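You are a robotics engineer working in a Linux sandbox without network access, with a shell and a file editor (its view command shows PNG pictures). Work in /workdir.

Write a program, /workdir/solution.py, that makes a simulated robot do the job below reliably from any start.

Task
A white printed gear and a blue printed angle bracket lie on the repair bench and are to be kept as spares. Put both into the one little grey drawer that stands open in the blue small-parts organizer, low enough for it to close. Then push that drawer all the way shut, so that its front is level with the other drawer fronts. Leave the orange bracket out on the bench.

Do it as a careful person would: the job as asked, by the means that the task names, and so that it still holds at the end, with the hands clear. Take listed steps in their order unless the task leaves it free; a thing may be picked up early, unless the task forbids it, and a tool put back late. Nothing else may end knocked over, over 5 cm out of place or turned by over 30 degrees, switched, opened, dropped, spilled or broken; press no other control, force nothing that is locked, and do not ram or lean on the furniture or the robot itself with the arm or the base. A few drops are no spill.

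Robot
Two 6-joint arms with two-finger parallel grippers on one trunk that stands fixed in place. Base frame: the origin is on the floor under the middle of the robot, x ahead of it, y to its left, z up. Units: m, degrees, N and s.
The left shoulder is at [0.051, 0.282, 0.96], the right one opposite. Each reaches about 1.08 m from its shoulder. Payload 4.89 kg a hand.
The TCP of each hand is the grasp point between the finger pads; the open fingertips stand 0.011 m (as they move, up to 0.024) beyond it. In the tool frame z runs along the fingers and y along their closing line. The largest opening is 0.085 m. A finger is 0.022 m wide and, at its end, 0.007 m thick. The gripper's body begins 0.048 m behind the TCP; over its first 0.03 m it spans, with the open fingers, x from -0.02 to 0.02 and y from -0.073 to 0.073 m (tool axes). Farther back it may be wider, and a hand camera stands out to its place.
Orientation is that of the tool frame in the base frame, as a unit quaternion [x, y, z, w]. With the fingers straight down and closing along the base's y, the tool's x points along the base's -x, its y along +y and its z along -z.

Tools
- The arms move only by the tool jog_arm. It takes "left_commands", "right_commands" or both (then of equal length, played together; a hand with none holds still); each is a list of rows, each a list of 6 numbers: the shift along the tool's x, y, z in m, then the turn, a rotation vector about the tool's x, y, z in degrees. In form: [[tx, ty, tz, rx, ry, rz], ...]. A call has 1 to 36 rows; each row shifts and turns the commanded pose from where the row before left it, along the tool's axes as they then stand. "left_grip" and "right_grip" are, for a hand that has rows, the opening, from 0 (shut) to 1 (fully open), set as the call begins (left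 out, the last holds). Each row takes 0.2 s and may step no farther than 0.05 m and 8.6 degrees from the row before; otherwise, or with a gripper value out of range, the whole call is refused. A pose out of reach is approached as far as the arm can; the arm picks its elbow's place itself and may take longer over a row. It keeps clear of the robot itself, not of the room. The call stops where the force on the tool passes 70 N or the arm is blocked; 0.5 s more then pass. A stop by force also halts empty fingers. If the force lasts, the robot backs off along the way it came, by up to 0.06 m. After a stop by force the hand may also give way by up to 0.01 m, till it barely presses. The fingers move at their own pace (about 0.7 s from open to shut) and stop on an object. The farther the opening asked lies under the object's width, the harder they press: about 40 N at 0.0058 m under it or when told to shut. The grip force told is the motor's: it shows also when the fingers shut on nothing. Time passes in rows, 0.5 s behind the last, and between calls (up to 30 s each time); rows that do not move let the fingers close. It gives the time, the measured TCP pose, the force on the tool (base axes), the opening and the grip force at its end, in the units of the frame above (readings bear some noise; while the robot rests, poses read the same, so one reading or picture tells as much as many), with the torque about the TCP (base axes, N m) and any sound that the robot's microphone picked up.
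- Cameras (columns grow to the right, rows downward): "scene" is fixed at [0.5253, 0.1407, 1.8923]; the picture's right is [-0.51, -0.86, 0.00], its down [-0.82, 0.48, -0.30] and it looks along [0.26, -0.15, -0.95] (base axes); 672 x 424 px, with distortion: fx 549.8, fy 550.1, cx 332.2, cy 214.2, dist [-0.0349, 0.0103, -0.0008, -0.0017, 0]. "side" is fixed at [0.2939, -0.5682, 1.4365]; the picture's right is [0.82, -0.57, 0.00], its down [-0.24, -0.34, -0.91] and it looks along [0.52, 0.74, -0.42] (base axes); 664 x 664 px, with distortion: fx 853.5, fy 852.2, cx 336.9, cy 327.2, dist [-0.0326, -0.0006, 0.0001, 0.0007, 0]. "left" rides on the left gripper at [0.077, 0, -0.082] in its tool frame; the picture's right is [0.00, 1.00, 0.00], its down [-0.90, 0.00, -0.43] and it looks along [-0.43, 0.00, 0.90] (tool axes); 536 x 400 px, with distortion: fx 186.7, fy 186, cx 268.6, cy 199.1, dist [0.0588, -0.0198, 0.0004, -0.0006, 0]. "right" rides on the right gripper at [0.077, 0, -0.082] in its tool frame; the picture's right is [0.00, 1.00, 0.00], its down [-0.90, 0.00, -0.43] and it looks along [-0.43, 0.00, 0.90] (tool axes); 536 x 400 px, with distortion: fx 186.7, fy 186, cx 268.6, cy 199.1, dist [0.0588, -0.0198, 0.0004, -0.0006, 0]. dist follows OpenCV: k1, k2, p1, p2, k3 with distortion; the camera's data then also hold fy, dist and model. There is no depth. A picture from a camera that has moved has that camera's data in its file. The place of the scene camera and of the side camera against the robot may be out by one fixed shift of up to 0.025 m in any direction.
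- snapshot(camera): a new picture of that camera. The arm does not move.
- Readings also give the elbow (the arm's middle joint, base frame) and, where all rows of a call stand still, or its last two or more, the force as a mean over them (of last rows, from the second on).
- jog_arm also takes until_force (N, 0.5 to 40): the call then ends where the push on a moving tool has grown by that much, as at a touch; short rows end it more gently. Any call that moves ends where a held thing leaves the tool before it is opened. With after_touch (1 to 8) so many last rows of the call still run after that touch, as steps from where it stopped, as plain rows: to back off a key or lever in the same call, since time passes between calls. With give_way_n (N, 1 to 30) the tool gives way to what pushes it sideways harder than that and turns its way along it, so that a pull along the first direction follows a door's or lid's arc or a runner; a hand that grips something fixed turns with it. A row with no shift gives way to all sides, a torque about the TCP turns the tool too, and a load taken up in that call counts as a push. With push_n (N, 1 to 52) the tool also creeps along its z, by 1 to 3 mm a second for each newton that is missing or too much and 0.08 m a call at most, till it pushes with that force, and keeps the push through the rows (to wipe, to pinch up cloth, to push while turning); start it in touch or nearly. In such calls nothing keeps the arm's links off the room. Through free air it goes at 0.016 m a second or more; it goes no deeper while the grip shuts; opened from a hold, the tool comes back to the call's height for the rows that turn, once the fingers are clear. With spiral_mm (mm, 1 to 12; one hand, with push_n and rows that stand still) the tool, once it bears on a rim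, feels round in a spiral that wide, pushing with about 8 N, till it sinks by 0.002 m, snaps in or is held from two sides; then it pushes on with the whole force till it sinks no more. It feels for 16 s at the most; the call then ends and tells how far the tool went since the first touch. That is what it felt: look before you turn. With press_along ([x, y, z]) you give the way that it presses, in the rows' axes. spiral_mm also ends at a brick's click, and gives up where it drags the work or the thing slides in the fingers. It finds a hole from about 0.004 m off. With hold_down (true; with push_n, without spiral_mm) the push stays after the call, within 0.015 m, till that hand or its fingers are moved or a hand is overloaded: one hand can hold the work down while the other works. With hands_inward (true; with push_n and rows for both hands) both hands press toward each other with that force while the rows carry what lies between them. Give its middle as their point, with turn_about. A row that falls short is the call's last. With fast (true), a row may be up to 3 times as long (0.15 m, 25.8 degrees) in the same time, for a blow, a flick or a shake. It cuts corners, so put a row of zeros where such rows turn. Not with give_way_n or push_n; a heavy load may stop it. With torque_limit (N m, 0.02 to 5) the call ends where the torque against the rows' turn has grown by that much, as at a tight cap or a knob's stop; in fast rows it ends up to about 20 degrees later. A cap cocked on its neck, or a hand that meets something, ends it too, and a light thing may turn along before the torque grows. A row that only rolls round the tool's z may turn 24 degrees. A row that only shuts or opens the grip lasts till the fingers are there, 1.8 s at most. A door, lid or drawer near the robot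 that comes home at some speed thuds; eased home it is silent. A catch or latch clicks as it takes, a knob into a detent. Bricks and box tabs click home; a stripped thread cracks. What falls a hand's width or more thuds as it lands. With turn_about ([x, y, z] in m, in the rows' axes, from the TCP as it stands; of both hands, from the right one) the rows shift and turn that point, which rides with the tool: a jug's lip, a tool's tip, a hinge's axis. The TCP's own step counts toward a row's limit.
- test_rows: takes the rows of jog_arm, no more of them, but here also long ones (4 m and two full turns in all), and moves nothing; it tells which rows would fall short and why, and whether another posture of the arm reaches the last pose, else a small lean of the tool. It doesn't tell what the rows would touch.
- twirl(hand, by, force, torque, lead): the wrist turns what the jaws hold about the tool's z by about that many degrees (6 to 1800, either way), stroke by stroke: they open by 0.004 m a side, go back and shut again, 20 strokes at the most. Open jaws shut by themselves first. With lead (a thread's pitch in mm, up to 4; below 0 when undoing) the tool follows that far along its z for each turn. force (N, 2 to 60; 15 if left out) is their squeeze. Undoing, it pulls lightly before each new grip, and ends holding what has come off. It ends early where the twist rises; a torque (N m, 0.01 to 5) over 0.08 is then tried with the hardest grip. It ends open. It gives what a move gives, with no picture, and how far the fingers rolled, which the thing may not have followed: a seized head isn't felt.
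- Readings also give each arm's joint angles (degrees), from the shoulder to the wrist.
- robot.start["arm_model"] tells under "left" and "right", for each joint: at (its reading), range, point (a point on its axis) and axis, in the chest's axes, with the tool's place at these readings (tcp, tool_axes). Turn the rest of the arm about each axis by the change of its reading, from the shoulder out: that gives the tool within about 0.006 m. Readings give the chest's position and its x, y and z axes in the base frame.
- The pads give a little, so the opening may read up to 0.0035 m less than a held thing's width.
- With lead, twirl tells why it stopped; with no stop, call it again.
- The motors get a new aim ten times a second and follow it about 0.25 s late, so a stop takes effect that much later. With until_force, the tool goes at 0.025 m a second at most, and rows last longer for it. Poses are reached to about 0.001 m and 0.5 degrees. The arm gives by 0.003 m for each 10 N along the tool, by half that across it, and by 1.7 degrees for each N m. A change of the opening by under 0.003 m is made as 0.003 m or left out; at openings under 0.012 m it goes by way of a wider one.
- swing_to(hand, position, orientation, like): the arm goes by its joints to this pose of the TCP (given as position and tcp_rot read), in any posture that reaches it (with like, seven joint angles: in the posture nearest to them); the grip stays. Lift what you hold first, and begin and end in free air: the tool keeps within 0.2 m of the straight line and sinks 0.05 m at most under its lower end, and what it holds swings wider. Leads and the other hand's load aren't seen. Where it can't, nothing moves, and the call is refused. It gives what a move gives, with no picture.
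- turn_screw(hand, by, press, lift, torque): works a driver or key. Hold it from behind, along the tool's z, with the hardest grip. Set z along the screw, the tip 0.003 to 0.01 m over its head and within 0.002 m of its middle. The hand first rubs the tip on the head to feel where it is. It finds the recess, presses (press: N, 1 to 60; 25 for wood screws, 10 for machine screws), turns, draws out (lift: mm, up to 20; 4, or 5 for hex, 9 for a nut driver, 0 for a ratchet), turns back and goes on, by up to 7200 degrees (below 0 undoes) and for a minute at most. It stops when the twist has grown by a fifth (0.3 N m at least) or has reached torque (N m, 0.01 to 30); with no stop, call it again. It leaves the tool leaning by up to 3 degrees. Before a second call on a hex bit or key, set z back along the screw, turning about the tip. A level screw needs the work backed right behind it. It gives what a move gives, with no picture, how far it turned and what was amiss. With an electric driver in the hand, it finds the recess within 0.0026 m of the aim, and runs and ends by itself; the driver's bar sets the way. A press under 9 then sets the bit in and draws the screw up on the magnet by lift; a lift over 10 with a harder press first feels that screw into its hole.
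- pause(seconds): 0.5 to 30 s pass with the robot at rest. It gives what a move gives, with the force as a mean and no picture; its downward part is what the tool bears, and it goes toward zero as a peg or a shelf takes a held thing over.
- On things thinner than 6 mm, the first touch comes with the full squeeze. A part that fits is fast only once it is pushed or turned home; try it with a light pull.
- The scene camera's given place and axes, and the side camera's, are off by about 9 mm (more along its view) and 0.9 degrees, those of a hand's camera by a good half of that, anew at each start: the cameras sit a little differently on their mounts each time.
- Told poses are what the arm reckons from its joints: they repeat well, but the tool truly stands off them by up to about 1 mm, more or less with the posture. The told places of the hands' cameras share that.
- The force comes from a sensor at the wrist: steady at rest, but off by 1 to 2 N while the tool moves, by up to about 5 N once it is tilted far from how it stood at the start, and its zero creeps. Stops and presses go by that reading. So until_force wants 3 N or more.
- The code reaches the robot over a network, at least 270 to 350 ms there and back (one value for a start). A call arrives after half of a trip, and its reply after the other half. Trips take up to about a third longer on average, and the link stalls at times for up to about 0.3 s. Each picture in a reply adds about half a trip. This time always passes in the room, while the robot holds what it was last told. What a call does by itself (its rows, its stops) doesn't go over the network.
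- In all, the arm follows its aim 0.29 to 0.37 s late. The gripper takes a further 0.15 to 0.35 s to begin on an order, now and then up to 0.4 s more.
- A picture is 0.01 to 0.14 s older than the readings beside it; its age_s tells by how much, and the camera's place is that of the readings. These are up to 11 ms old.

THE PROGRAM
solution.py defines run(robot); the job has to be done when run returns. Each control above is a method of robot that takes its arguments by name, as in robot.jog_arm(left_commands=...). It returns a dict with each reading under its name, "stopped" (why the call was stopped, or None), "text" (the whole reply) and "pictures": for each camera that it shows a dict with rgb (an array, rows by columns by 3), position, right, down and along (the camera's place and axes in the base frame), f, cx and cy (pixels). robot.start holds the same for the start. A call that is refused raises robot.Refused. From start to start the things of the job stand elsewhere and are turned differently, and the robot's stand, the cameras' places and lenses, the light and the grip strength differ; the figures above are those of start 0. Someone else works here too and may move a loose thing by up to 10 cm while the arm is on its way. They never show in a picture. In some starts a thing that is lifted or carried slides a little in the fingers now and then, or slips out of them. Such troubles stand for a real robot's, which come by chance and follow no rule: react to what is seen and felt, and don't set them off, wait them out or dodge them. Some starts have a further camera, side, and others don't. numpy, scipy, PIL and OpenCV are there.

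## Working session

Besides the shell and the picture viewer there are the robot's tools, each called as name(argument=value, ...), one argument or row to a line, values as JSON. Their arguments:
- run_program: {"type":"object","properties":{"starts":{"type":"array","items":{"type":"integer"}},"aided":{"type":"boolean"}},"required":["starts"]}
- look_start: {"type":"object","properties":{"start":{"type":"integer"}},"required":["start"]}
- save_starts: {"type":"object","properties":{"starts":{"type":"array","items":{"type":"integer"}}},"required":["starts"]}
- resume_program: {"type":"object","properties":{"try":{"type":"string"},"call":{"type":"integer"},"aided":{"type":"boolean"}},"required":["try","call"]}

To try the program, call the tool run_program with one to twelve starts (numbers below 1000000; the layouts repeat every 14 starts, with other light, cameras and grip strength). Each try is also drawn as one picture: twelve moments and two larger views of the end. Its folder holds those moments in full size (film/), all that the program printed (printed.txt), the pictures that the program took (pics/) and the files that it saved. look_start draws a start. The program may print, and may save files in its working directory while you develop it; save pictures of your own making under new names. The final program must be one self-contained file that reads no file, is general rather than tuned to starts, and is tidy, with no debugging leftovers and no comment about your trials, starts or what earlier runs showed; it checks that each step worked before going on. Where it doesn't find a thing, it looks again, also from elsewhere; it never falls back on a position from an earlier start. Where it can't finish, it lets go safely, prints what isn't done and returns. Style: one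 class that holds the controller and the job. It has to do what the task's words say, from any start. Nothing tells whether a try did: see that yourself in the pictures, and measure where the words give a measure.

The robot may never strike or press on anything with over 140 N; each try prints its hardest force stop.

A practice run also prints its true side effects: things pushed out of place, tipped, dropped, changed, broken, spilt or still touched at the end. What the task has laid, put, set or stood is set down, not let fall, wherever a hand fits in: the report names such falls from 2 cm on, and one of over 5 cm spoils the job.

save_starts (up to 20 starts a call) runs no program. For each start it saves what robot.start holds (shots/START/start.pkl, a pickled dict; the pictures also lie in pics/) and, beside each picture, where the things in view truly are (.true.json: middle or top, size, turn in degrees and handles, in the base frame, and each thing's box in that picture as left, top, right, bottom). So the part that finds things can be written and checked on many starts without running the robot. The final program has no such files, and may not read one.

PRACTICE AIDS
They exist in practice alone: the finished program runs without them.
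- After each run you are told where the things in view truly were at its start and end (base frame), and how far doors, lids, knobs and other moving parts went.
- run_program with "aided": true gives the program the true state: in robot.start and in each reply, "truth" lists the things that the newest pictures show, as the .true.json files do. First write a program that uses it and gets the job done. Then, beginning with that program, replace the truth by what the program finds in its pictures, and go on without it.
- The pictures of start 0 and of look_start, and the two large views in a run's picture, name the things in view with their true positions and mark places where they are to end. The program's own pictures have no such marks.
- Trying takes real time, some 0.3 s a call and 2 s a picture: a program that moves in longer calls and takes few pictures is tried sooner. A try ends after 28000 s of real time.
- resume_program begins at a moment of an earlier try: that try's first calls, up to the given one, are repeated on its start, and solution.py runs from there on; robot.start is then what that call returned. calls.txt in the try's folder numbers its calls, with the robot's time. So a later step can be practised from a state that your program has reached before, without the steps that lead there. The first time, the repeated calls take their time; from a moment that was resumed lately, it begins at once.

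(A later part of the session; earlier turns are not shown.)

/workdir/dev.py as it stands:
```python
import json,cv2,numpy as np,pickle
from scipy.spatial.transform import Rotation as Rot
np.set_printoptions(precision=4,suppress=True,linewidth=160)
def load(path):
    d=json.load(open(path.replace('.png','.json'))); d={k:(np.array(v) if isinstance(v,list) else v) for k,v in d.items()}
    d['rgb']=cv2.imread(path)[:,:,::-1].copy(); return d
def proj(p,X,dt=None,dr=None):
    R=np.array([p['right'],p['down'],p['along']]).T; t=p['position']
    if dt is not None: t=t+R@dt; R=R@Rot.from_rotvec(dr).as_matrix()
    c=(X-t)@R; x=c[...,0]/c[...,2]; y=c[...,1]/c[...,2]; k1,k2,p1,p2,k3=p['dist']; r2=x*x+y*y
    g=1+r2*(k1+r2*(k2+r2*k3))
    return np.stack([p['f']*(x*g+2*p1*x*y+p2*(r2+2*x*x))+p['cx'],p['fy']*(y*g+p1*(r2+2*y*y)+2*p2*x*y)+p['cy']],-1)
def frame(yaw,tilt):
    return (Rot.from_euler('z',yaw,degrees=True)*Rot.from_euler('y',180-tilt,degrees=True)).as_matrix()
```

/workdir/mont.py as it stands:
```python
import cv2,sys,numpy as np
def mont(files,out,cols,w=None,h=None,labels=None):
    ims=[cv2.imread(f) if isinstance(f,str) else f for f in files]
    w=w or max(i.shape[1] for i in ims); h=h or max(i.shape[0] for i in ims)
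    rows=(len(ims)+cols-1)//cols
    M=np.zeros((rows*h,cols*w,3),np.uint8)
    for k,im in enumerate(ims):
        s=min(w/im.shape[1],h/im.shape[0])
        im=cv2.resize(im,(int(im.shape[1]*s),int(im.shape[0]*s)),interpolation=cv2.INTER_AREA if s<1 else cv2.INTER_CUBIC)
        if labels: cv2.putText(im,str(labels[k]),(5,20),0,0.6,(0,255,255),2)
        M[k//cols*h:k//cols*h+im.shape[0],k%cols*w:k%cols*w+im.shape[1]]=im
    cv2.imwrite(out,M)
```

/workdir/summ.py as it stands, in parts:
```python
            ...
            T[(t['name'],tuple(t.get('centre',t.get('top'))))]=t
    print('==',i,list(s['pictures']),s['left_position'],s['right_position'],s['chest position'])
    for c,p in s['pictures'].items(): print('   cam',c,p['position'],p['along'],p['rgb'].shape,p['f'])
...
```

View /workdir/v/s.png

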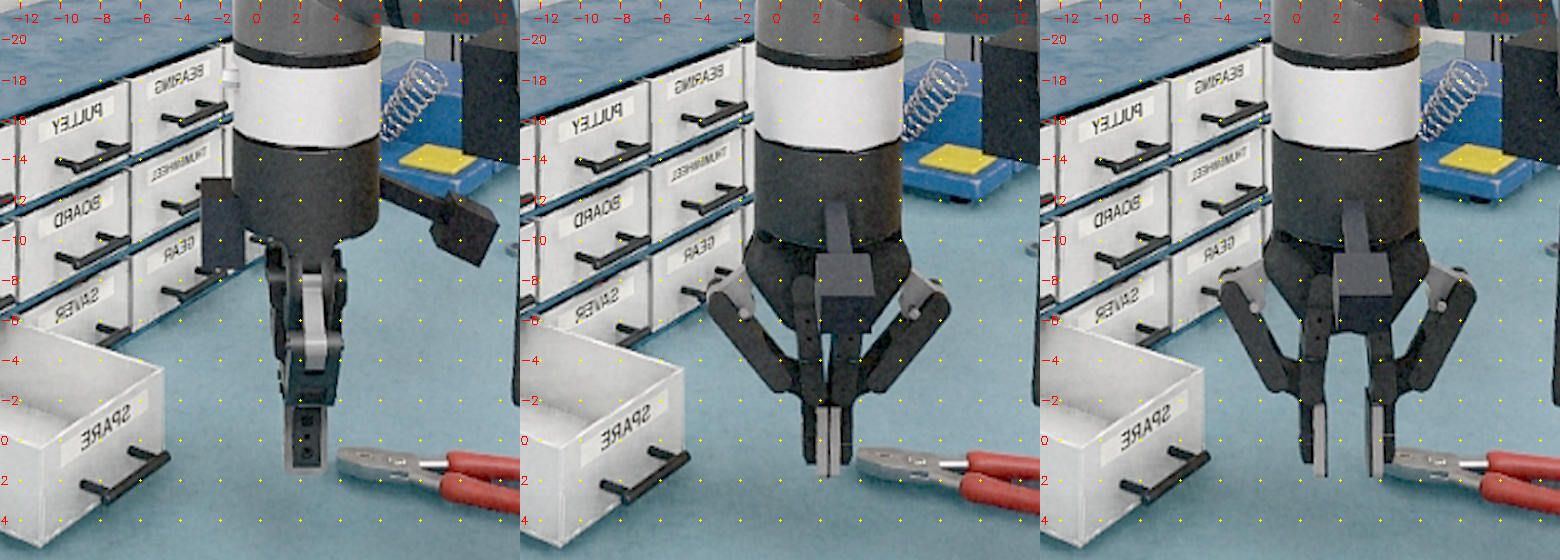

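View /workdir/v/h.png

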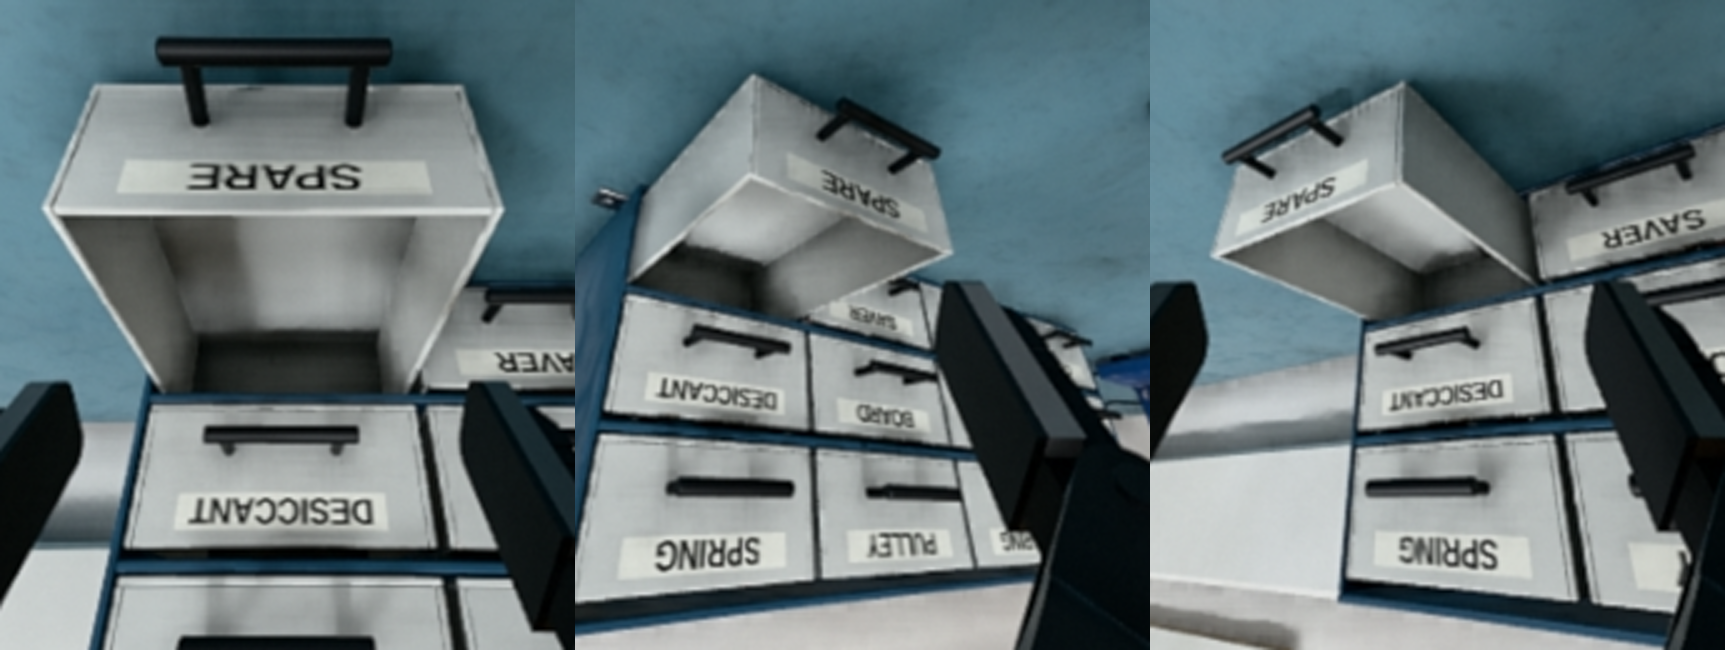

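```bash
cd /workdir; cat > t3.py <<'E'
from dev import *
from scipy.optimize import least_squares
V={'008':(150,90,0,dict(ft0=(43,210),ft1=(504,209),fb0=(93,85),fb1=(464,86),h0=(157,51),h1=(392,53),db0=(152,405),db1=(417,405),dt0=(124,548),dt1=(440,549),dh0=(203,434),dh1=(359,434),sb0=(115,576),sb1=(445,576),k0=(199,334),k1=(380,334))),
'010':(190,130,575,dict(ft0=(752,173),ft1=(953,254),fb0=(754,74),h0=(840,104),h1=(938,153),db0=(627,294),db1=(808,332),dt0=(604,420),dt1=(811,433),dh0=(692,330),dh1=(790,347),sb0=(600,432),sb1=(812,447),st1=(816,579),sh0=(676,487),sh1=(794,489),nb1=(957,461))),
'013':(160,130,1150,dict(ft0=(1213,256),ft1=(1399,181),fb1=(1403,81),h0=(1226,158),h1=(1316,110),db0=(1368,326),db1=(1537,296),dt0=(1358,432),dt1=(1558,412),dh0=(1376,351),dh1=(1469,333),sb0=(1358,449),sb1=(1561,433),st0=(1347,578),st1=(1587,599),sh0=(1367,488),sh1=(1478,488),top0=(1339,601)))}
P={k:load(f'runs/002_start0/pics/{k}_left.png') for k in V}
names=dict(xf=0.904,w=0.062,zb=0.905,zt=0.965,hl=0.035,pitch=0.07,col=0.13,ztop=1.12,wo=0.067,xb=1.06,xo=1.034)
def pts(m):
    d={}
    for i,s in ((0,-1),(1,1)):
        y=0.196+s*m['w']
        d[f'ft{i}']=(m['xf'],y,m['zt']); d[f'fb{i}']=(m['xf'],y,m['zb']); d[f'h{i}']=(0.876,0.196+s*m['hl'],0.927)
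        for c,n in (('d',1),('s',2)):
            d[f'{c}b{i}']=(m['xf']+0.13,y,m['zb']+n*m['pitch']); d[f'{c}t{i}']=(m['xf']+0.13,y,m['zt']+n*m['pitch']); d[f'{c}h{i}']=(1.006,0.196+s*m['hl'],0.927+n*m['pitch'])
        d[f'k{i}']=(m['xb'],0.196+s*0.059,0.908)
    d['nb1']=(m['xf']+0.13,0.196+m['w']+m['col'],m['zb']+2*m['pitch']); d['top0']=(m['xo'],0.196-m['wo'],m['ztop'])
    return d
def res(x):
    m=dict(zip(names,x[6:])); d=pts(m); r=[]
    for k,(ox,oy,sh,o) in V.items():
        for n,(u,v) in o.items():
            r+=list(proj(P[k],np.array(d[n]),x[:3],x[3:6])-np.array([(u-sh+.5)/2.5-.5+ox,(v+.5)/2.5-.5+oy]))
    return np.r_[r,x[:3]/0.01,x[3:6]/0.02,(m['xo']-m['xf']-0.13)/0.001]
s=least_squares(res,np.r_[np.zeros(6),list(names.values())],x_scale=0.01,loss='soft_l1')
print(s.x[:3],np.degrees(s.x[3:6]),dict(zip(names,s.x[6:].round(4).tolist())),np.std(s.fun))
for k,(u,v) in ():pass
for f in ('018','021','024','026','029'):
    p=load(f'runs/002_start0/pics/{f}_left.png'); print(f,proj(p,np.array([0.77,0.097,0.918]),s.x[:3],s.x[3:6]),proj(p,np.array([0.77,0.097,0.918])))
E
python3 t3.py;  python3 -c "
import cv2
from mont import mont
o=[]
for f,(x,y,w) in (('026_left',(210,165,100)),('016_left',(0,15,140)),('018_left',(210,125,100))):
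    im=cv2.imread(f'runs/002_start0/pics/{f}.png')[y:y+w,x:x+w]
    o.append(cv2.resize(im,(530,530),interpolation=cv2.INTER_CUBIC))
mont(o+['runs/002_start0/pics/%s_right.png'%k for k in ('046','049','052')],'v/h.png',3)
"
```

```text
[0.0069 0.0012 0.0117] [ 0.9319 -0.2309  0.2156] {'xf': 0.9003, 'w': 0.0654, 'zb': 0.9053, 'zt': 0.9655, 'hl': 0.0334, 'pitch': 0.0698, 'col': 0.14, 'ztop': 1.1144, 'wo': 0.0709, 'xb': 1.0821, 'xo': 1.0303} 0.818042715719023
018 [261.5784 179.2803] [268.8551 179.0337]
021 [280.7973 190.2902] [286.6062 189.3481]
024 [241.0764 192.4244] [249.4297 191.1928]
026 [260.2237 225.4665] [269.053 222.009]
029 [261.5415 119.456 ] [268.6374 122.4346]
```

View /workdir/v/h.png

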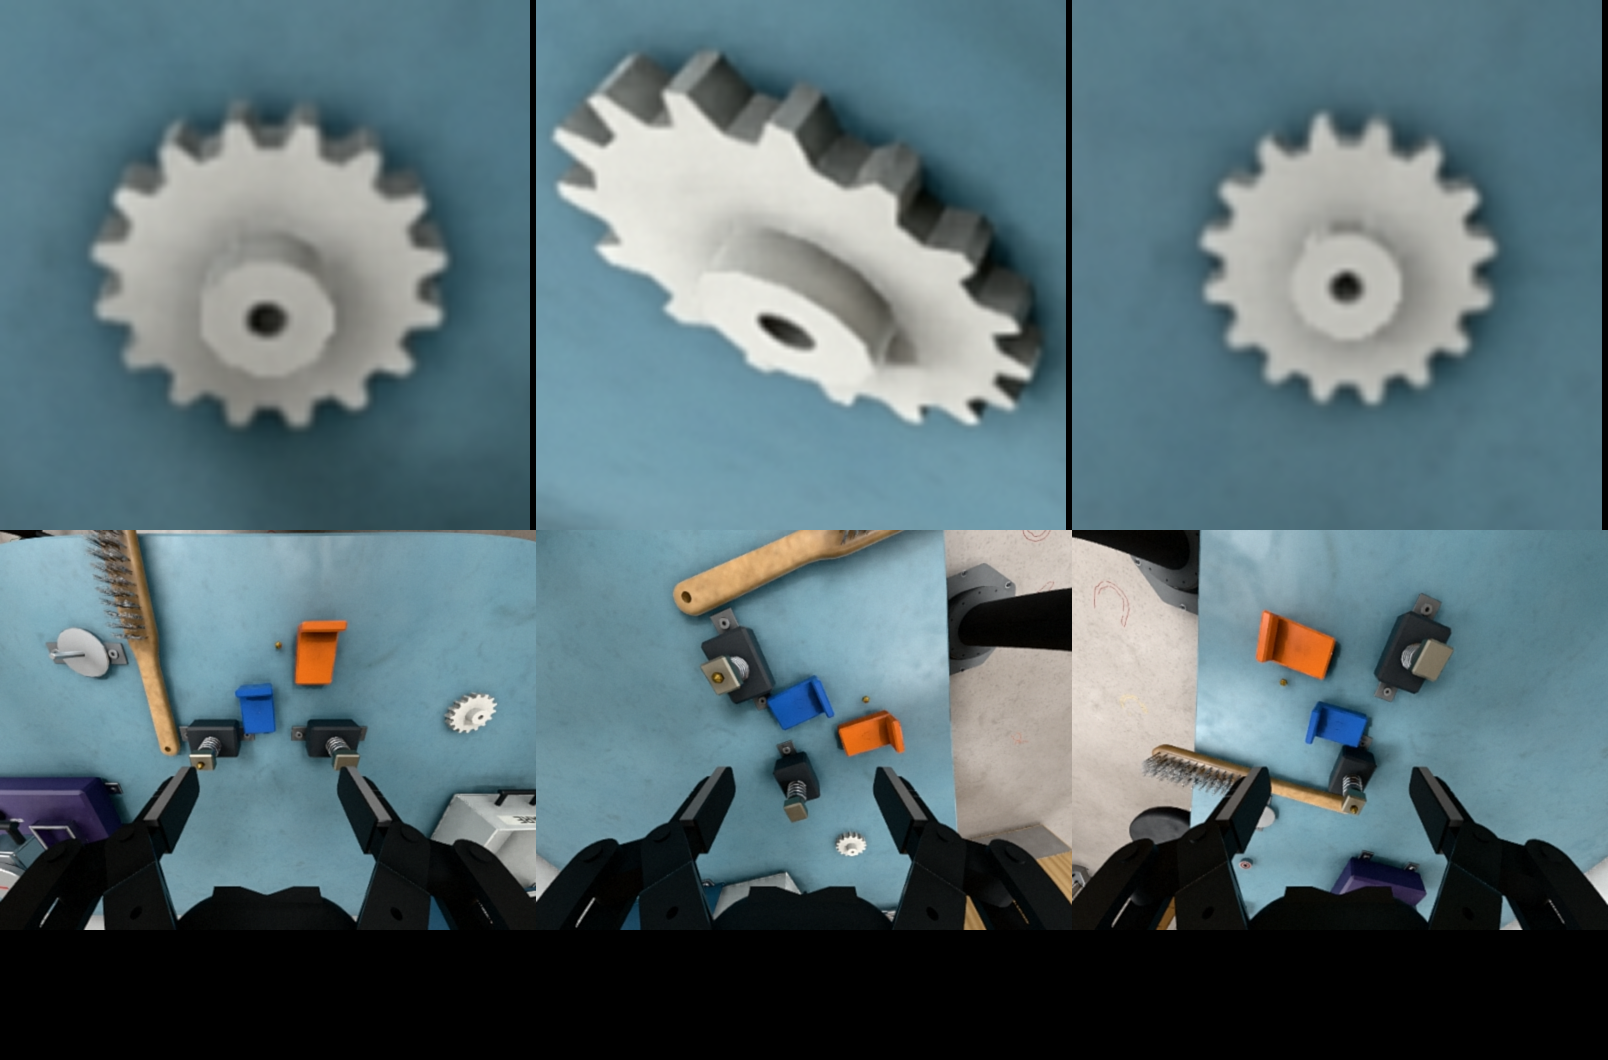

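```bash
cd /workdir
cat > core.py <<'E'
"""Put the white gear and the blue bracket into the open drawer of the organizer, then shut it.

A hand pose is (x, y, z, yaw, tilt): the TCP, the heading of the fingers and their lean from straight down
toward that heading. The closing line stays level. The drawer's frame has its origin on the bench under the
middle of the open drawer's front, with x into the organizer and z up.
"""
import itertools

import cv2
import numpy as np
from scipy import ndimage
from scipy.optimize import least_squares
from scipy.spatial.transform import Rotation

HANDS = ("left", "right")
BENCH = 0.9
CLUTTER = 0.085
FULL_OPENING = 0.085

HALF_WIDTH, WALL, DEPTH = 0.0655, 0.003, 0.185
BOTTOM, FLOOR, RIM = 0.0053, 0.008, 0.0655
ROW, COLUMN, CASE_TOP, CASE_SIDE, CASE_DEPTH = 0.07, 0.14, 0.215, 0.071, 0.2
BAR_OUT, BAR_HEIGHT, BAR_HALF, BAR_RADIUS = 0.024, 0.027, 0.0335, 0.004

GEAR_RADIUS, GEAR_DISC, HUB_RADIUS, GEAR_HEIGHT = 0.0248, 0.008, 0.009, 0.018
LENGTH, WIDTH, HEIGHT, PLATE, UPRIGHT = 0.06, 0.04, 0.036, 0.016, 0.007


def turn(axis, degrees):
    return Rotation.from_euler(axis, degrees, degrees=True).as_matrix()


def wrap(degrees):
    return (degrees + 180.0) % 360.0 - 180.0


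def heading(vector):
    return np.degrees(np.arctan2(vector[..., 1], vector[..., 0]))


def grid(*axes):
    return np.stack(np.meshgrid(*axes, indexing="ij"), -1).reshape(-1, len(axes))


def tool_axes(poses):
    """Rotation matrices of hand poses, the tool's axes as columns."""
    yaw, tilt = np.radians(poses[..., 3]), np.radians(poses[..., 4])
    y = np.stack([-np.sin(yaw), np.cos(yaw), 0 * yaw], -1)
    z = np.stack([np.cos(yaw) * np.sin(tilt), np.sin(yaw) * np.sin(tilt), -np.cos(tilt)], -1)
    return np.stack([np.cross(y, z), y, z], -1)


def carried(poses, points):
    """Where points given in the tool frame are at these hand poses."""
    return points @ np.swapaxes(tool_axes(poses), -1, -2) + poses[..., None, :3]


def box_skin(low, high, step):
    """Points on the surface of a box."""
    points = grid(*[np.linspace(a, b, max(2, int(np.ceil((b - a) / step)) + 1)) for a, b in zip(low, high)])
    return points[(np.isclose(points, low) | np.isclose(points, high)).any(1)]


def ring(radius, z, count):
    angle = np.linspace(0, 2 * np.pi, count, endpoint=False)
    return np.stack([radius * np.cos(angle), radius * np.sin(angle), np.full(count, z)], 1)


def tip_reach(opening):
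    """How far the fingertips stand beyond the TCP."""
    return np.sqrt(0.0575 ** 2 - (opening / 2 - 0.0055) ** 2) - 0.0335


def hand_skin(opening):
    """Points on the gripper, its camera and the wrist, in the tool frame."""
    w, tip = opening / 2, tip_reach(opening)
    knuckle = np.array([0.062 + 0.09 * w, -0.064 - 0.54 * w])
    coupler = np.linspace([w + 0.033, tip - 0.049], knuckle, 9)
    finger = np.vstack([
        box_skin((-0.011, w, tip - 0.037), (0.011, w + 0.0075, tip), 0.008),
        box_skin((-0.011, w + 0.013, tip - 0.037), (0.011, w + 0.014, tip - 0.005), 0.008),
        box_skin((-0.0135, w + 0.014, tip - 0.049), (0.0135, w + 0.027, tip - 0.04), 0.009),
        [(x, y, z) for x in (-0.0135, -0.005, 0.005, 0.0135) for y, z in coupler],
        [(x, y, z) for x in (-0.0195, 0.0195) for y, z in np.linspace([w + 0.013, tip - 0.052], [0.02, -0.085], 9)]])
    camera = box_skin((-0.013,) * 3, (0.013,) * 3, 0.013) @ turn("y", -25).T + (0.083, 0, -0.095)
    stalk = np.linspace((0.037, 0, -0.111), (0.072, 0, -0.095), 5)
    body = [ring(0.039, z, 16) for z in np.arange(-0.09, -0.24, -0.018)]
    side_box = box_skin((-0.053, -0.018, -0.123), (-0.038, 0.018, -0.079), 0.012)
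    return np.vstack([finger, finger * (1, -1, 1), camera, stalk, side_box, *body])


def gear_model():
    """Shape, resting poses and grips (centre, closing axis, width, lowest height of the pads) of the gear."""
    corners = np.vstack([ring(GEAR_RADIUS, 0, 32), ring(GEAR_RADIUS, GEAR_DISC, 32), ring(HUB_RADIUS, GEAR_HEIGHT, 16)])
    around = ring(1, 0, 24)[:12]
    rests = [
        dict(turn=np.eye(3), grips=[((0, 0, 0), a, 2 * HUB_RADIUS, GEAR_DISC + 0.0012) for a in around]),
        dict(turn=turn("x", 180), grips=[((0, 0, 0), a, 2 * GEAR_RADIUS, 0.006) for a in around])]
    return dict(corners=corners, skin=corners, centre=np.array([0, 0, 0.0055]), rests=rests, slides=(0.0,))


def bracket_model():
    """The same for the bracket: a plate along x with an upright wall at its +x end."""
    plate = (-LENGTH / 2, -WIDTH / 2, 0), (LENGTH / 2, WIDTH / 2, PLATE)
    wall = (LENGTH / 2 - UPRIGHT, -WIDTH / 2, PLATE), (LENGTH / 2, WIDTH / 2, HEIGHT)
    x, y, z = np.eye(3)
    wall_x = (LENGTH - UPRIGHT) / 2
    on_side = [((wall_x, 0, HEIGHT - 0.005), x, UPRIGHT, 0.02), ((-0.005, 0, PLATE / 2), z, PLATE, 0.018)]
    lean = np.degrees(np.arctan2(HEIGHT - PLATE, LENGTH - UPRIGHT))
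    rests = [
        dict(turn=np.eye(3), grips=[((wall_x, 0, 0), x, UPRIGHT, PLATE + 0.0025), ((0.018, 0, 0), y, WIDTH, 0.008)]),
        dict(turn=turn("x", 90), grips=on_side),
        dict(turn=turn("x", -90), grips=on_side),
        dict(turn=turn("y", 180 + lean), grips=[((0.01, 0, PLATE / 2), y, WIDTH, 0.012)]),
        dict(turn=turn("y", 90), grips=[((0, 0, PLATE / 2), z, PLATE, 0.036)])]
    return dict(corners=np.vstack([box_skin(*plate, 1), box_skin(*wall, 1)]),
                skin=np.vstack([box_skin(*plate, 0.008), box_skin(*wall, 0.008)]),
                centre=np.array([0.0034, 0, 0.0103]), rests=rests, slides=(0.0, 0.006))


MODELS = {"gear": gear_model(), "bracket": bracket_model()}


class GiveUp(Exception):
    """The job can't be carried on."""


class SparesJob:
    def __init__(self, robot):
        self.robot = robot
        self.state = robot.start
        self.drawer = None
        self.clutter = None
        self.stowed = {}
        self.arms = {hand: self.measure_arm(hand) for hand in HANDS}

    # ------------------------------------------------------------------ arm geometry

    def measure_arm(self, hand):
        model = self.robot.start["arm_model"][hand]
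        point = np.array(model["point"]) + self.robot.start["chest position"]
        across = np.array(model["axis"][1])
        in_plane = point - np.outer(point @ across, across)
        return dict(base=point[0], offset=(point[5] - point[0]) @ across,
                    upper=np.linalg.norm(in_plane[3] - in_plane[1]), fore=np.linalg.norm(in_plane[4] - in_plane[3]),
                    wrist=np.linalg.norm(point[6] - point[5]), limits=np.array(model["range"]),
                    tool=np.linalg.norm(model["tcp"] - np.array(model["point"][5]) - (point[6] - point[5])
                                        * 0) * 0 + 0.2418)

    def strain(self, hand, poses):
        """0 for a comfortable arm posture, growing toward the joints' ends, infinite out of reach."""
        arm = self.arms[hand]
        axes = tool_axes(poses)
        wrist = poses[..., :3] - arm["tool"] * axes[..., 2] - arm["base"]
        radius = np.hypot(wrist[..., 0], wrist[..., 1])
        azimuth = np.radians(heading(wrist)) - np.arcsin(np.clip(arm["offset"] / radius, -1, 1))
        ahead = np.stack([np.cos(azimuth), np.sin(azimuth), 0 * azimuth], -1)
        link = np.cross(axes[..., 2], np.cross((0, 0, 1), ahead))
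        link /= np.linalg.norm(link, axis=-1, keepdims=True)
        wrist = wrist - arm["wrist"] * link
        out = (wrist * ahead).sum(-1)
        cosine = (out ** 2 + wrist[..., 2] ** 2 - arm["upper"] ** 2 - arm["fore"] ** 2) / (2 * arm["upper"] * arm["fore"])
        elbow = np.degrees(np.arccos(np.clip(cosine, -1, 1)))
        roll = np.degrees(np.arccos(np.clip(-(link * axes[..., 0]).sum(-1), -1, 1)))
        possible = ((elbow > 13) & (elbow < arm["limits"][3, 1] - 8) & (roll < arm["limits"][6, 1] - 10) & (out > 0.08)
                    & (wrist[..., 2] + arm["base"][2] > BENCH + CLUTTER + 0.06))
        strain = (np.maximum(0, 30 - elbow) / 12) ** 2 + (np.maximum(0, elbow - 140) / 12) ** 2 + (roll / 150) ** 4
        return np.where(possible, strain, np.inf)

    def bearing(self, hand, point):
        """The heading in which the arm stretches to reach this point."""
        arm = self.arms[hand]
        away = np.asarray(point)[:2] - arm["base"][:2]
        return heading(away) - np.degrees(np.arcsin(np.clip(arm["offset"] / np.linalg.norm(away), -1, 1)))

    def unwound(self, hand, pose):
        """The pose with its yaw taken the way round that the wrist can turn."""
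        bearing = self.bearing(hand, pose[:3] - self.arms[hand]["tool"] * tool_axes(pose)[:, 2])
        return np.array([*pose[:3], bearing + wrap(pose[3] - bearing), pose[4]])

    # ------------------------------------------------------------------ moving

    def tcp(self, hand):
        return np.array(self.state[f"{hand}_position"]), Rotation.from_quat(self.state[f"{hand}_tcp_rot"]).as_matrix()

    def pose(self, hand):
        position, axes = self.tcp(hand)
        yaw = heading(axes[:, 1]) - 90
        ahead = turn("z", yaw)[:, 0]
        return self.unwound(hand, np.array([*position, yaw, np.degrees(np.arctan2(axes[:, 2] @ ahead, -axes[2, 2]))]))

    def width(self, hand):
        return self.state[f"{hand}_width"]

    def line(self, hand, start, end, step):
        """Poses from start to end, straight but for a bow round the arm's own base."""
        start, end = self.unwound(hand, start), self.unwound(hand, end)
        change = end - start
        count = int(max(1, np.ceil(np.linalg.norm(change[:3]) / step), np.ceil(np.hypot(*change[3:]) / 7.5)))
        poses = start + np.outer(np.arange(1, count + 1) / count, change)
        base = self.arms[hand]["base"][:2]
        radius = np.linalg.norm(poses[:, :2] - base, axis=1, keepdims=True)
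        least = min(0.35, np.linalg.norm(start[:2] - base), np.linalg.norm(end[:2] - base))
        poses[:, :2] = base + (poses[:, :2] - base) * np.maximum(1, least / radius)
        return poses

    def move(self, hand, *stations, step=0.04, opening=None, **options):
        """Go through the stations. Returns why the robot stopped early, or None."""
        poses = [self.pose(hand)]
        for station in stations:
            poses.extend(self.line(hand, poses[-1], np.asarray(station, float), step))
        if opening is not None:
            options[f"{hand}_grip"] = float(np.clip(opening / FULL_OPENING, 0, 1))
        for first in range(1, len(poses), 35):
            position, axes = self.tcp(hand)
            rows = []
            for pose in poses[first:first + 35]:
                shift = axes.T @ (pose[:3] - position)
                spin = Rotation.from_matrix(axes.T @ tool_axes(pose)).as_rotvec(degrees=True)
                shift *= min(1, 0.049 / max(np.linalg.norm(shift), 1e-9))
                spin *= min(1, 8.5 / max(np.linalg.norm(spin), 1e-9))
                rows.append([*map(float, shift), *map(float, spin)])
                position, axes = position + axes @ shift, axes @ Rotation.from_rotvec(spin, degrees=True).as_matrix()
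            self.state = self.robot.jog_arm(**{f"{hand}_commands": rows + [[0.0] * 6]}, **options)
            if self.state["stopped"]:
                return self.state["stopped"]
        return None

    def grip(self, hand, opening):
        self.state = self.robot.jog_arm(**{f"{hand}_commands": [[0.0] * 6] * 2,
                                           f"{hand}_grip": float(np.clip(opening / FULL_OPENING, 0, 1))})

    def travel(self, hand, goal, opening=None, step=0.04):
        """Go to a pose in free air, by way of the lower end's raised twin if the heights differ much."""
        start = self.pose(hand)
        stations = [goal]
        if start[2] - goal[2] > 0.06 and np.linalg.norm(start[:2] - goal[:2]) > 0.15:
            above = np.array(goal) + (0, 0, 0.05, 0, 0)
            if np.isfinite(self.strain(hand, above)):
                stations.insert(0, above)
        return self.move(hand, *stations, opening=opening, step=step)

    def park(self, hand):
        base = self.arms[hand]["base"]
        pose = self.pose(hand)
        rest = np.array([base[0] + 0.4, base[1], BENCH + 0.33, 0.0, 0.0])
        if np.linalg.norm(pose[:3] - rest[:3]) > 0.03:
            self.move(hand, rest)

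    # ------------------------------------------------------------------ clearance

    def to_drawer(self, points):
        x, y, z, yaw, _ = self.drawer
        return (points - (x, y, z)) @ turn("z", yaw)

    def from_drawer(self, poses):
        """Hand poses given in the drawer's frame, in the base frame."""
        x, y, z, yaw, _ = self.drawer
        poses = np.array(poses, float)
        poses[..., :3] = poses[..., :3] @ turn("z", yaw).T + (x, y, z)
        poses[..., 3] += yaw
        return poses

    def furniture_gap(self, points):
        """Distance of points from the drawer's walls, the organizer and the handles."""
        out = self.drawer[4]
        boxes = [((0, -HALF_WIDTH, 0), (WALL, HALF_WIDTH, RIM)),
                 ((0, -HALF_WIDTH, 0), (out, WALL - HALF_WIDTH, RIM)),
                 ((0, HALF_WIDTH - WALL, 0), (out, HALF_WIDTH, RIM)),
                 ((-BAR_OUT - BAR_RADIUS, -BAR_HALF, 0), (0, BAR_HALF, BAR_HEIGHT + BAR_RADIUS)),
                 ((out, -CASE_SIDE, RIM), (out + CASE_DEPTH, 3.5 * COLUMN, CASE_TOP)),
                 ((out - BAR_OUT - BAR_RADIUS, HALF_WIDTH, 0), (out + CASE_DEPTH, 3.5 * COLUMN, RIM))]
        boxes += [((out - BAR_OUT - BAR_RADIUS, -BAR_HALF, BAR_HEIGHT + row * ROW - BAR_RADIUS),
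                   (out, 3.5 * COLUMN, BAR_HEIGHT + row * ROW + BAR_RADIUS)) for row in (1, 2)]
        local = np.moveaxis(self.to_drawer(points).astype(np.float32), -1, 0).copy()
        nearest = np.inf
        for low, high in boxes:
            nearest = np.minimum(nearest, sum(np.maximum(0, np.abs(c - np.float32((a + b) / 2)) - np.float32((b - a) / 2)) ** 2
                                              for c, a, b in zip(local, low, high)))
        return np.sqrt(nearest)

    def clutter_gap(self, points):
        if self.clutter is None:
            return np.ones(points.shape[:-1])
        corner, cell, distance = self.clutter
        index = np.moveaxis((points - corner) / cell, -1, 0)
        return ndimage.map_coordinates(distance, index, order=1, cval=1.0)

    @staticmethod
    def placed(thing, what="skin"):
        return thing["model"][what] @ thing["axes"].T + thing["origin"]

    @staticmethod
    def cheapest(costs, extra, limit=1500):
        """Index and total of the lowest costs[i] + extra(i), trying as few i as it can."""
        best, total = None, np.inf
        for index in np.argsort(costs)[:limit]:
            if costs[index] >= total:
                break
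            value = costs[index] + extra(index)
            if value < total:
                best, total = index, value
        return best, total

    # ------------------------------------------------------------------ planning

    @staticmethod
    def settling(model, axes):
        """For a thing let go in these orientations: its lean from the nearest low resting pose, and its fall."""
        up = axes[..., 2, :]
        lean, height = [], []
        for rest in model["rests"]:
            heights = model["corners"] @ rest["turn"][2]
            if np.ptp(heights) < RIM - FLOOR - 0.01:
                lean.append(np.degrees(np.arccos(np.clip(up @ rest["turn"][2], -1, 1))))
                height.append(model["centre"] @ rest["turn"][2] - heights.min())
        fall = up @ model["centre"] - (up @ model["corners"].T).min(-1) - np.array(height)[np.argmin(lean, 0)]
        return np.min(lean, 0), fall

    def drawer_tilt(self, hand):
        """The least lean of the hand at which it reaches well into the drawer; None if it can't."""
        for tilt in range(20, 46, 5):
            if self.strain(hand, self.from_drawer([0.06, 0, 0.06, 0, tilt])) < 0.8:
                return tilt
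        return None

    def grasps(self, hand, thing, release_tilt):
        """The clear ways to take the thing, best first, for letting it go at about the given lean of the hand."""
        model, found = thing["model"], []
        for centre, axis, width, low in model["rests"][thing["rest"]]["grips"]:
            centre, axis = thing["axes"] @ centre + thing["origin"], thing["axes"] @ axis
            opening = width + 0.018
            skin = hand_skin(opening)
            for flip, tilt, slide in itertools.product((90, -90), range(-45, 41, 5), model["slides"]):
                pose = np.array([0, 0, 0, heading(axis) + flip, tilt], float)
                axes, lean = tool_axes(pose), np.radians(tilt)
                tip = centre + turn("z", pose[3])[:, 0] * (slide + 0.008 * np.sin(lean))
                tip[2] = self.drawer[2] + low + 0.011 * abs(np.sin(lean))
                pose[:3] = tip - axes[:, 2] * tip_reach(width)
                tilts = (tilt,) if release_tilt is None else (release_tilt - 5, release_tilt, release_tilt + 5)
                if release_tilt is None:
                    tilts = range(-10, 46, 5)
                leans = self.settling(model, tool_axes(np.array([[0, 0, 0, 0, t] for t in tilts], float))
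                                      @ axes.T @ thing["axes"])[0]
                above = pose + (0, 0, CLUTTER - low + 0.02, 0, 0)
                above[:2] -= 0.03 * axes[:2, 2]
                path = np.linspace(pose, above, 5)
                strain = self.strain(hand, path).max()
                if leans.min() > 32 or not np.isfinite(strain):
                    continue
                points = carried(path, skin)
                gap = min(self.furniture_gap(points).min(), self.clutter_gap(points).min() + 0.002)
                if gap > 0.002 and points[..., 2].min() > self.drawer[2] + 0.002:
                    cost = (strain + (leans.min() / 20) ** 2 + (tilt / (20 if width < 0.02 and low < 0.012 else 50)) ** 2
                            + (0.006 / gap) ** 2 + 2 * (width > 0.03) - 20 * slide
                            + 0.2 * (wrap(pose[3] - self.bearing(hand, tip)) / 90) ** 2)
                    found.append(dict(cost=cost, pose=pose, above=above, width=width, opening=opening, gap=gap))
        return sorted(found, key=lambda grasp: grasp["cost"])

    @staticmethod
    def in_hand(thing, pose):
        axes = tool_axes(pose)
        return dict(thing, axes=axes.T @ thing["axes"], origin=axes.T @ (thing["origin"] - pose[:3]))

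    @staticmethod
    def let_go_at(held, pose):
        axes = tool_axes(pose)
        return dict(held, axes=axes @ held["axes"], origin=axes @ held["origin"] + pose[:3])

    def drawer_place(self, hand, held, width, last):
        """Where and how to set the held thing down in the drawer: deep if another follows, else on free floor."""
        options = grid(np.arange(0.03, 0.112, 0.004), np.arange(-0.032, 0.033, 0.008), np.arange(-20, 21, 10),
                       np.arange(10, 46, 5), (0, 0.006, 0.012))
        poses = np.zeros((len(options), 5))
        poses[:, 3:] = options[:, 2:4]
        corners = carried(poses, self.placed(held, "corners"))
        middle = (corners.min(1) + corners.max(1)) / 2
        poses[:, :2] = options[:, :2] - middle[:, :2]
        poses[:, 2] = FLOOR + options[:, 4] - corners[..., 2].min(1)
        corners += poses[:, None, :3]
        lean, fall = self.settling(held["model"], tool_axes(poses) @ held["axes"])
        front = corners[..., 0].min(1)
        side = HALF_WIDTH - WALL - np.abs(corners[..., 1]).max(1)
        cost = (lean / 20) ** 2 + options[:, 4] / 0.003 + (options[:, 2] / 30) ** 2
        cost += (np.maximum(0, 0.014 - front) / 0.005) ** 2 + (np.maximum(0, 0.01 - side) / 0.005) ** 2
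        if not last:
            cost += (np.maximum(0, 0.07 - front) / 0.008) ** 2
        if self.stowed:
            others = self.to_drawer(np.vstack([self.placed(other) for other in self.stowed.values()]))
            directions = ring(1, 0, 36).T
            apart = ((corners @ directions).min(1) - (others @ directions).max(0)).max(1)
            cost += np.where(apart > 0.001, (np.maximum(0, 0.012 - apart) / 0.004) ** 2, np.inf)
        cost[(fall + options[:, 4] > 0.016) | (lean > 33) | (front < 0.008) | (side < 0.004)] = np.inf
        poses = self.from_drawer(poses)
        cost += self.strain(hand, poses)
        opening = width + 0.01
        skin = np.vstack([hand_skin(opening), self.placed(held)])
        ways = {}

        def way_in(index):
            best = np.inf
            gap = self.furniture_gap(carried(poses[index], skin)).min()
            if gap < 0.003:
                return best
            for back, more_tilt in ((0, 0), (0.02, 0), (0.04, 0), (0, 8), (-0.012, 8), (0.03, 8)):
                above = poses[index] + (*(-back * turn("z", self.drawer[3])[:2, 0]), 0, 0, more_tilt)
                above[2] += self.drawer[2] + RIM + 0.014 - carried(above, skin)[:, 2].min()
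                path = np.linspace(poses[index], above, 8)
                strain = self.strain(hand, path[1:]).max()
                if strain < best:
                    least = min(gap, self.furniture_gap(carried(path[1:], skin)).min())
                    value = strain + (0.008 / least) ** 2 + more_tilt / 16 if least > 0.003 else np.inf
                    if value < best:
                        best, ways[index] = value, (above, least)
            return best

        index, total = self.cheapest(cost + 0.5, way_in)
        if index is None:
            return None
        return dict(pose=poses[index], above=ways[index][0], opening=opening, lift=options[index, 4], cost=total,
                    info=(options[index].round(3), round(ways[index][1], 4), lean[index].round(), fall[index].round(4)))
E
cat > plan_test.py <<'E'
import pickle,json,time,sys,types
from core import *
np.set_printoptions(precision=3,suppress=True,linewidth=170)
def truth(i):
    T={}
    for c in ('scene','side','left','right'):
        for t in json.load(open(f'shots/{i}/pics/000_{c}.true.json'))['things']: T.setdefault(t['name'],t)
    return T
def thing(name,t):
    return dict(name=name,model=MODELS[name],rest=0,axes=turn('z',t['yaw']),origin=np.array([*t['centre'][:2],0.9]))
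if __name__=='__main__':
  for i in map(int,sys.argv[1:]):
    j=SparesJob(types.SimpleNamespace(start=pickle.load(open(f'shots/{i}/start.pkl','rb'))))
    T=truth(i); d=T['spare drawer']; ax=-np.array(d['axis']); ax/=np.linalg.norm(ax)
    j.drawer=np.array([*(np.array(d['handles'][0])+ax*0.024)[:2],0.9,heading(ax),0.13])
    hand=min(HANDS,key=lambda h:np.linalg.norm(j.arms[h]['base'][:2]-j.drawer[:2]))
    tilt=j.drawer_tilt(hand); print('==',i,hand,tilt)
    for name in ('gear','bracket'):
        th=thing(name,T['printed '+name]); t=time.time()
        G=j.grasps(hand,th,tilt); t1=time.time()
        if not G: print('  ',name,'no grasp'); continue
        g=G[0]; held=j.in_hand(th,g['pose']); p=j.drawer_place(hand,held,g['width'],name=='bracket')
        print('  ',name,len(G),g['pose'],g['width'],round(g['cost'],2),'|',p and (p['info'],round(p['cost'],2),(p['above']-p['pose'])),round(t1-t,1),round(time.time()-t1,1))
        if p: j.stowed[name]=j.let_go_at(held,p['pose'])
E
python3 plan_test.py $(seq 0 13) | sed 's/np.float[0-9]*//g; s/array//g'
```

```text
== 0 left 20
   gear 238 [  0.767   0.098   0.935 -13.     10.   ] 0.018 0.32 | ((([ 0.094,  0.   ,  0.   , 25.   ,  0.   ]), (0.0134), (15.0), (0.0062)), (1.43), ([-0.04 ,  0.   ,  0.072,  0.   ,  0.   ])) 0.3 0.7
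   bracket 55 [  0.735  -0.168   0.944 -85.     15.   ] 0.007 0.06 | ((([ 0.038,  0.016,  0.   , 15.   ,  0.   ]), (0.013), (0.0), (0.0)), (0.93), ([0.   , 0.   , 0.071, 0.   , 0.   ])) 0.1 0.3
== 1 left 20
   gear 145 [ -0.012   0.672   0.935 216.     10.   ] 0.018 0.9 | ((([ 0.094,  0.   ,  0.   , 25.   ,  0.   ]), (0.0134), (15.0), (0.0062)), (1.43), ([-0.   , -0.04 ,  0.072,  0.   ,  0.   ])) 0.2 0.6
   bracket 94 [   0.251    0.67     0.944 -241.      10.   ] 0.007 0.27 | ((([ 0.038, -0.016,  0.   , 10.   ,  0.   ]), (0.0137), (0.0), (-0.0)), (0.9), ([0.   , 0.   , 0.072, 0.   , 0.   ])) 0.1 0.2
== 2 right 20
   gear 252 [ 0.719 -0.113  0.935 21.    10.   ] 0.018 0.32 | ((([ 0.094,  0.   ,  0.   , 25.   ,  0.   ]), (0.0134), (15.0), (0.0062)), (1.44), ([-0.04 ,  0.   ,  0.072,  0.   ,  0.   ])) 0.3 0.4
   bracket 108 [  0.648  -0.313   0.944 -49.     15.   ] 0.007 0.04 | ((([ 0.034, -0.016,  0.   , 15.   ,  0.   ]), (0.011), (0.0), (0.0)), (1.07), ([0.   , 0.   , 0.071, 0.   , 0.   ])) 0.1 0.3
== 3 right 25
   gear 231 [ 0.698 -0.198  0.935  7.    10.   ] 0.018 0.5 | ((([ 0.094,  0.008, 10.   , 30.   ,  0.   ]), (0.0136), (20.0), (0.0082)), (2.33), ([-0.04 ,  0.   ,  0.072,  0.   ,  0.   ])) 0.3 0.5
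   bracket 88 [  0.791  -0.217   0.944 -31.     15.   ] 0.007 0.07 | ((([ 0.038,  0.016,  0.   , 20.   ,  0.   ]), (0.0107), (5.0), (0.0017)), (1.96), ([0.   , 0.   , 0.074, 0.   , 8.   ])) 0.1 0.4
== 4 left 20
   gear 256 [  0.6     0.038   0.935 -16.     10.   ] 0.018 0.31 | ((([ 0.094,  0.   ,  0.   , 25.   ,  0.   ]), (0.0134), (15.0), (0.0062)), (1.43), ([-0.04 ,  0.   ,  0.072,  0.   ,  0.   ])) 0.3 0.6
   bracket 70 [  0.709   0.024   0.944 -21.     15.   ] 0.007 -0.03 | ((([ 0.038, -0.016,  0.   , 15.   ,  0.   ]), (0.013), (0.0), (0.0)), (0.93), ([0.   , 0.   , 0.071, 0.   , 0.   ])) 0.1 0.2
== 5 right 20
   gear 251 [ 0.726 -0.128  0.935 21.    10.   ] 0.018 0.32 | ((([ 0.094,  0.   ,  0.   , 25.   ,  0.   ]), (0.0134), (15.0), (0.0062)), (1.44), ([-0.04 ,  0.   ,  0.072,  0.   ,  0.   ])) 0.3 0.6
   bracket 106 [  0.633  -0.168   0.944 -29.     15.   ] 0.007 0.02 | ((([ 0.038,  0.016,  0.   , 15.   ,  0.   ]), (0.013), (0.0), (0.0)), (0.94), ([0.   , 0.   , 0.071, 0.   , 0.   ])) 0.1 0.3
== 6 left 20
   gear 236 [0.832 0.243 0.934 2.    5.   ] 0.018 0.32 | ((([ 0.094,  0.   ,  0.   , 30.   ,  0.   ]), (0.0139), (25.0), (0.01)), (2.39), ([-0.04 ,  0.   ,  0.072,  0.   ,  0.   ])) 0.3 0.4
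   bracket 48 [  0.773  -0.148   0.944 263.     15.   ] 0.007 0.13 | ((([ 0.034,  0.016,  0.   , 20.   ,  0.   ]), (0.0088), (5.0), (0.0017)), (1.6), ([0.   , 0.   , 0.072, 0.   , 0.   ])) 0.1 0.3
== 7 right 25
   gear 203 [ 0.762  0.001  0.935 16.    10.   ] 0.018 0.5 | ((([ 0.094,  0.008, 10.   , 30.   ,  0.   ]), (0.0136), (20.0), (0.0081)), (2.31), ([-0.04 ,  0.   ,  0.072,  0.   ,  0.   ])) 0.3 0.5
   bracket 102 [  0.653  -0.383   0.944 -67.     15.   ] 0.007 0.14 | ((([ 0.038,  0.016,  0.   , 20.   ,  0.   ]), (0.0107), (5.0), (0.0017)), (1.94), ([0.   , 0.   , 0.074, 0.   , 8.   ])) 0.1 0.4
== 8 right 20
   gear 253 [ 0.622 -0.072  0.935 19.    10.   ] 0.018 0.31 | ((([ 0.094,  0.   ,  0.   , 25.   ,  0.   ]), (0.0134), (15.0), (0.0062)), (1.43), ([-0.04 ,  0.   ,  0.072,  0.   ,  0.   ])) 0.3 0.4
   bracket 105 [  0.698  -0.182   0.944 -50.     15.   ] 0.007 0.09 | ((([ 0.038,  0.016,  0.   , 15.   ,  0.   ]), (0.013), (0.0), (-0.0)), (0.93), ([0.   , 0.   , 0.071, 0.   , 0.   ])) 0.1 0.2
== 9 right 20
   gear 254 [ 0.635 -0.077  0.935 17.    10.   ] 0.018 0.31 | ((([ 0.094,  0.   ,  0.   , 25.   ,  0.   ]), (0.0134), (15.0), (0.0062)), (1.44), ([-0.04 ,  0.   ,  0.072,  0.   ,  0.   ])) 0.2 0.4
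   bracket 82 [  0.667  -0.169   0.944 -79.     10.   ] 0.007 0.33 | ((([ 0.038,  0.016,  0.   , 15.   ,  0.   ]), (0.0135), (5.0), (0.0017)), (1.3), ([0.   , 0.   , 0.072, 0.   , 0.   ])) 0.1 0.3
== 10 right 20
   gear 255 [ 0.625 -0.051  0.935 19.    10.   ] 0.018 0.31 | ((([ 0.094,  0.   ,  0.   , 25.   ,  0.   ]), (0.0134), (15.0), (0.0062)), (1.55), ([-0.04 ,  0.   ,  0.072,  0.   ,  0.   ])) 0.3 0.3
   bracket 79 [ 0.749 -0.33   0.944 11.    15.   ] 0.007 -0.02 | ((([ 0.038,  0.016,  0.   , 15.   ,  0.   ]), (0.013), (0.0), (0.0)), (1.43), ([0.   , 0.   , 0.074, 0.   , 8.   ])) 0.1 0.2
== 11 right 20
   gear 256 [ 0.656 -0.076  0.935 14.    10.   ] 0.018 0.31 | ((([ 0.094,  0.   ,  0.   , 25.   ,  0.   ]), (0.0134), (15.0), (0.0062)), (1.55), ([-0.04 ,  0.   ,  0.072,  0.   ,  0.   ])) 0.2 0.4
   bracket 95 [ 0.73  -0.074  0.944 67.    15.   ] 0.007 0.05 | ((([ 0.034, -0.016,  0.   , 20.   ,  0.   ]), (0.0088), (5.0), (0.0017)), (1.52), ([0.   , 0.   , 0.072, 0.   , 0.   ])) 0.1 0.3
== 12 right 20
   gear 256 [ 0.709 -0.178  0.935 14.    10.   ] 0.018 0.31 | ((([ 0.094,  0.   ,  0.   , 25.   ,  0.   ]), (0.0134), (15.0), (0.0062)), (1.54), ([-0.04 ,  0.   ,  0.072,  0.   ,  0.   ])) 0.3 0.3
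   bracket 91 [ 0.636 -0.185  0.944 27.    15.   ] 0.007 -0.02 | ((([ 0.038,  0.016,  0.   , 15.   ,  0.   ]), (0.013), (0.0), (-0.0)), (1.43), ([0.   , 0.   , 0.074, 0.   , 8.   ])) 0.1 0.3
== 13 left 20
   gear 251 [ 0.524  0.567  0.934 38.     5.   ] 0.018 0.32 | ((([ 0.094,  0.   ,  0.   , 25.   ,  0.   ]), (0.0142), (20.0), (0.0081)), (1.82), ([-0.028, -0.028,  0.072,  0.   ,  0.   ])) 0.3 0.6
   bracket 102 [  0.514   0.467   0.944 -44.     15.   ] 0.007 0.15 | ((([ 0.038, -0.016,  0.   , 15.   ,  0.   ]), (0.013), (0.0), (0.0)), (0.9), ([0.   , 0.   , 0.071, 0.   , 0.   ])) 0.1 0.3
```

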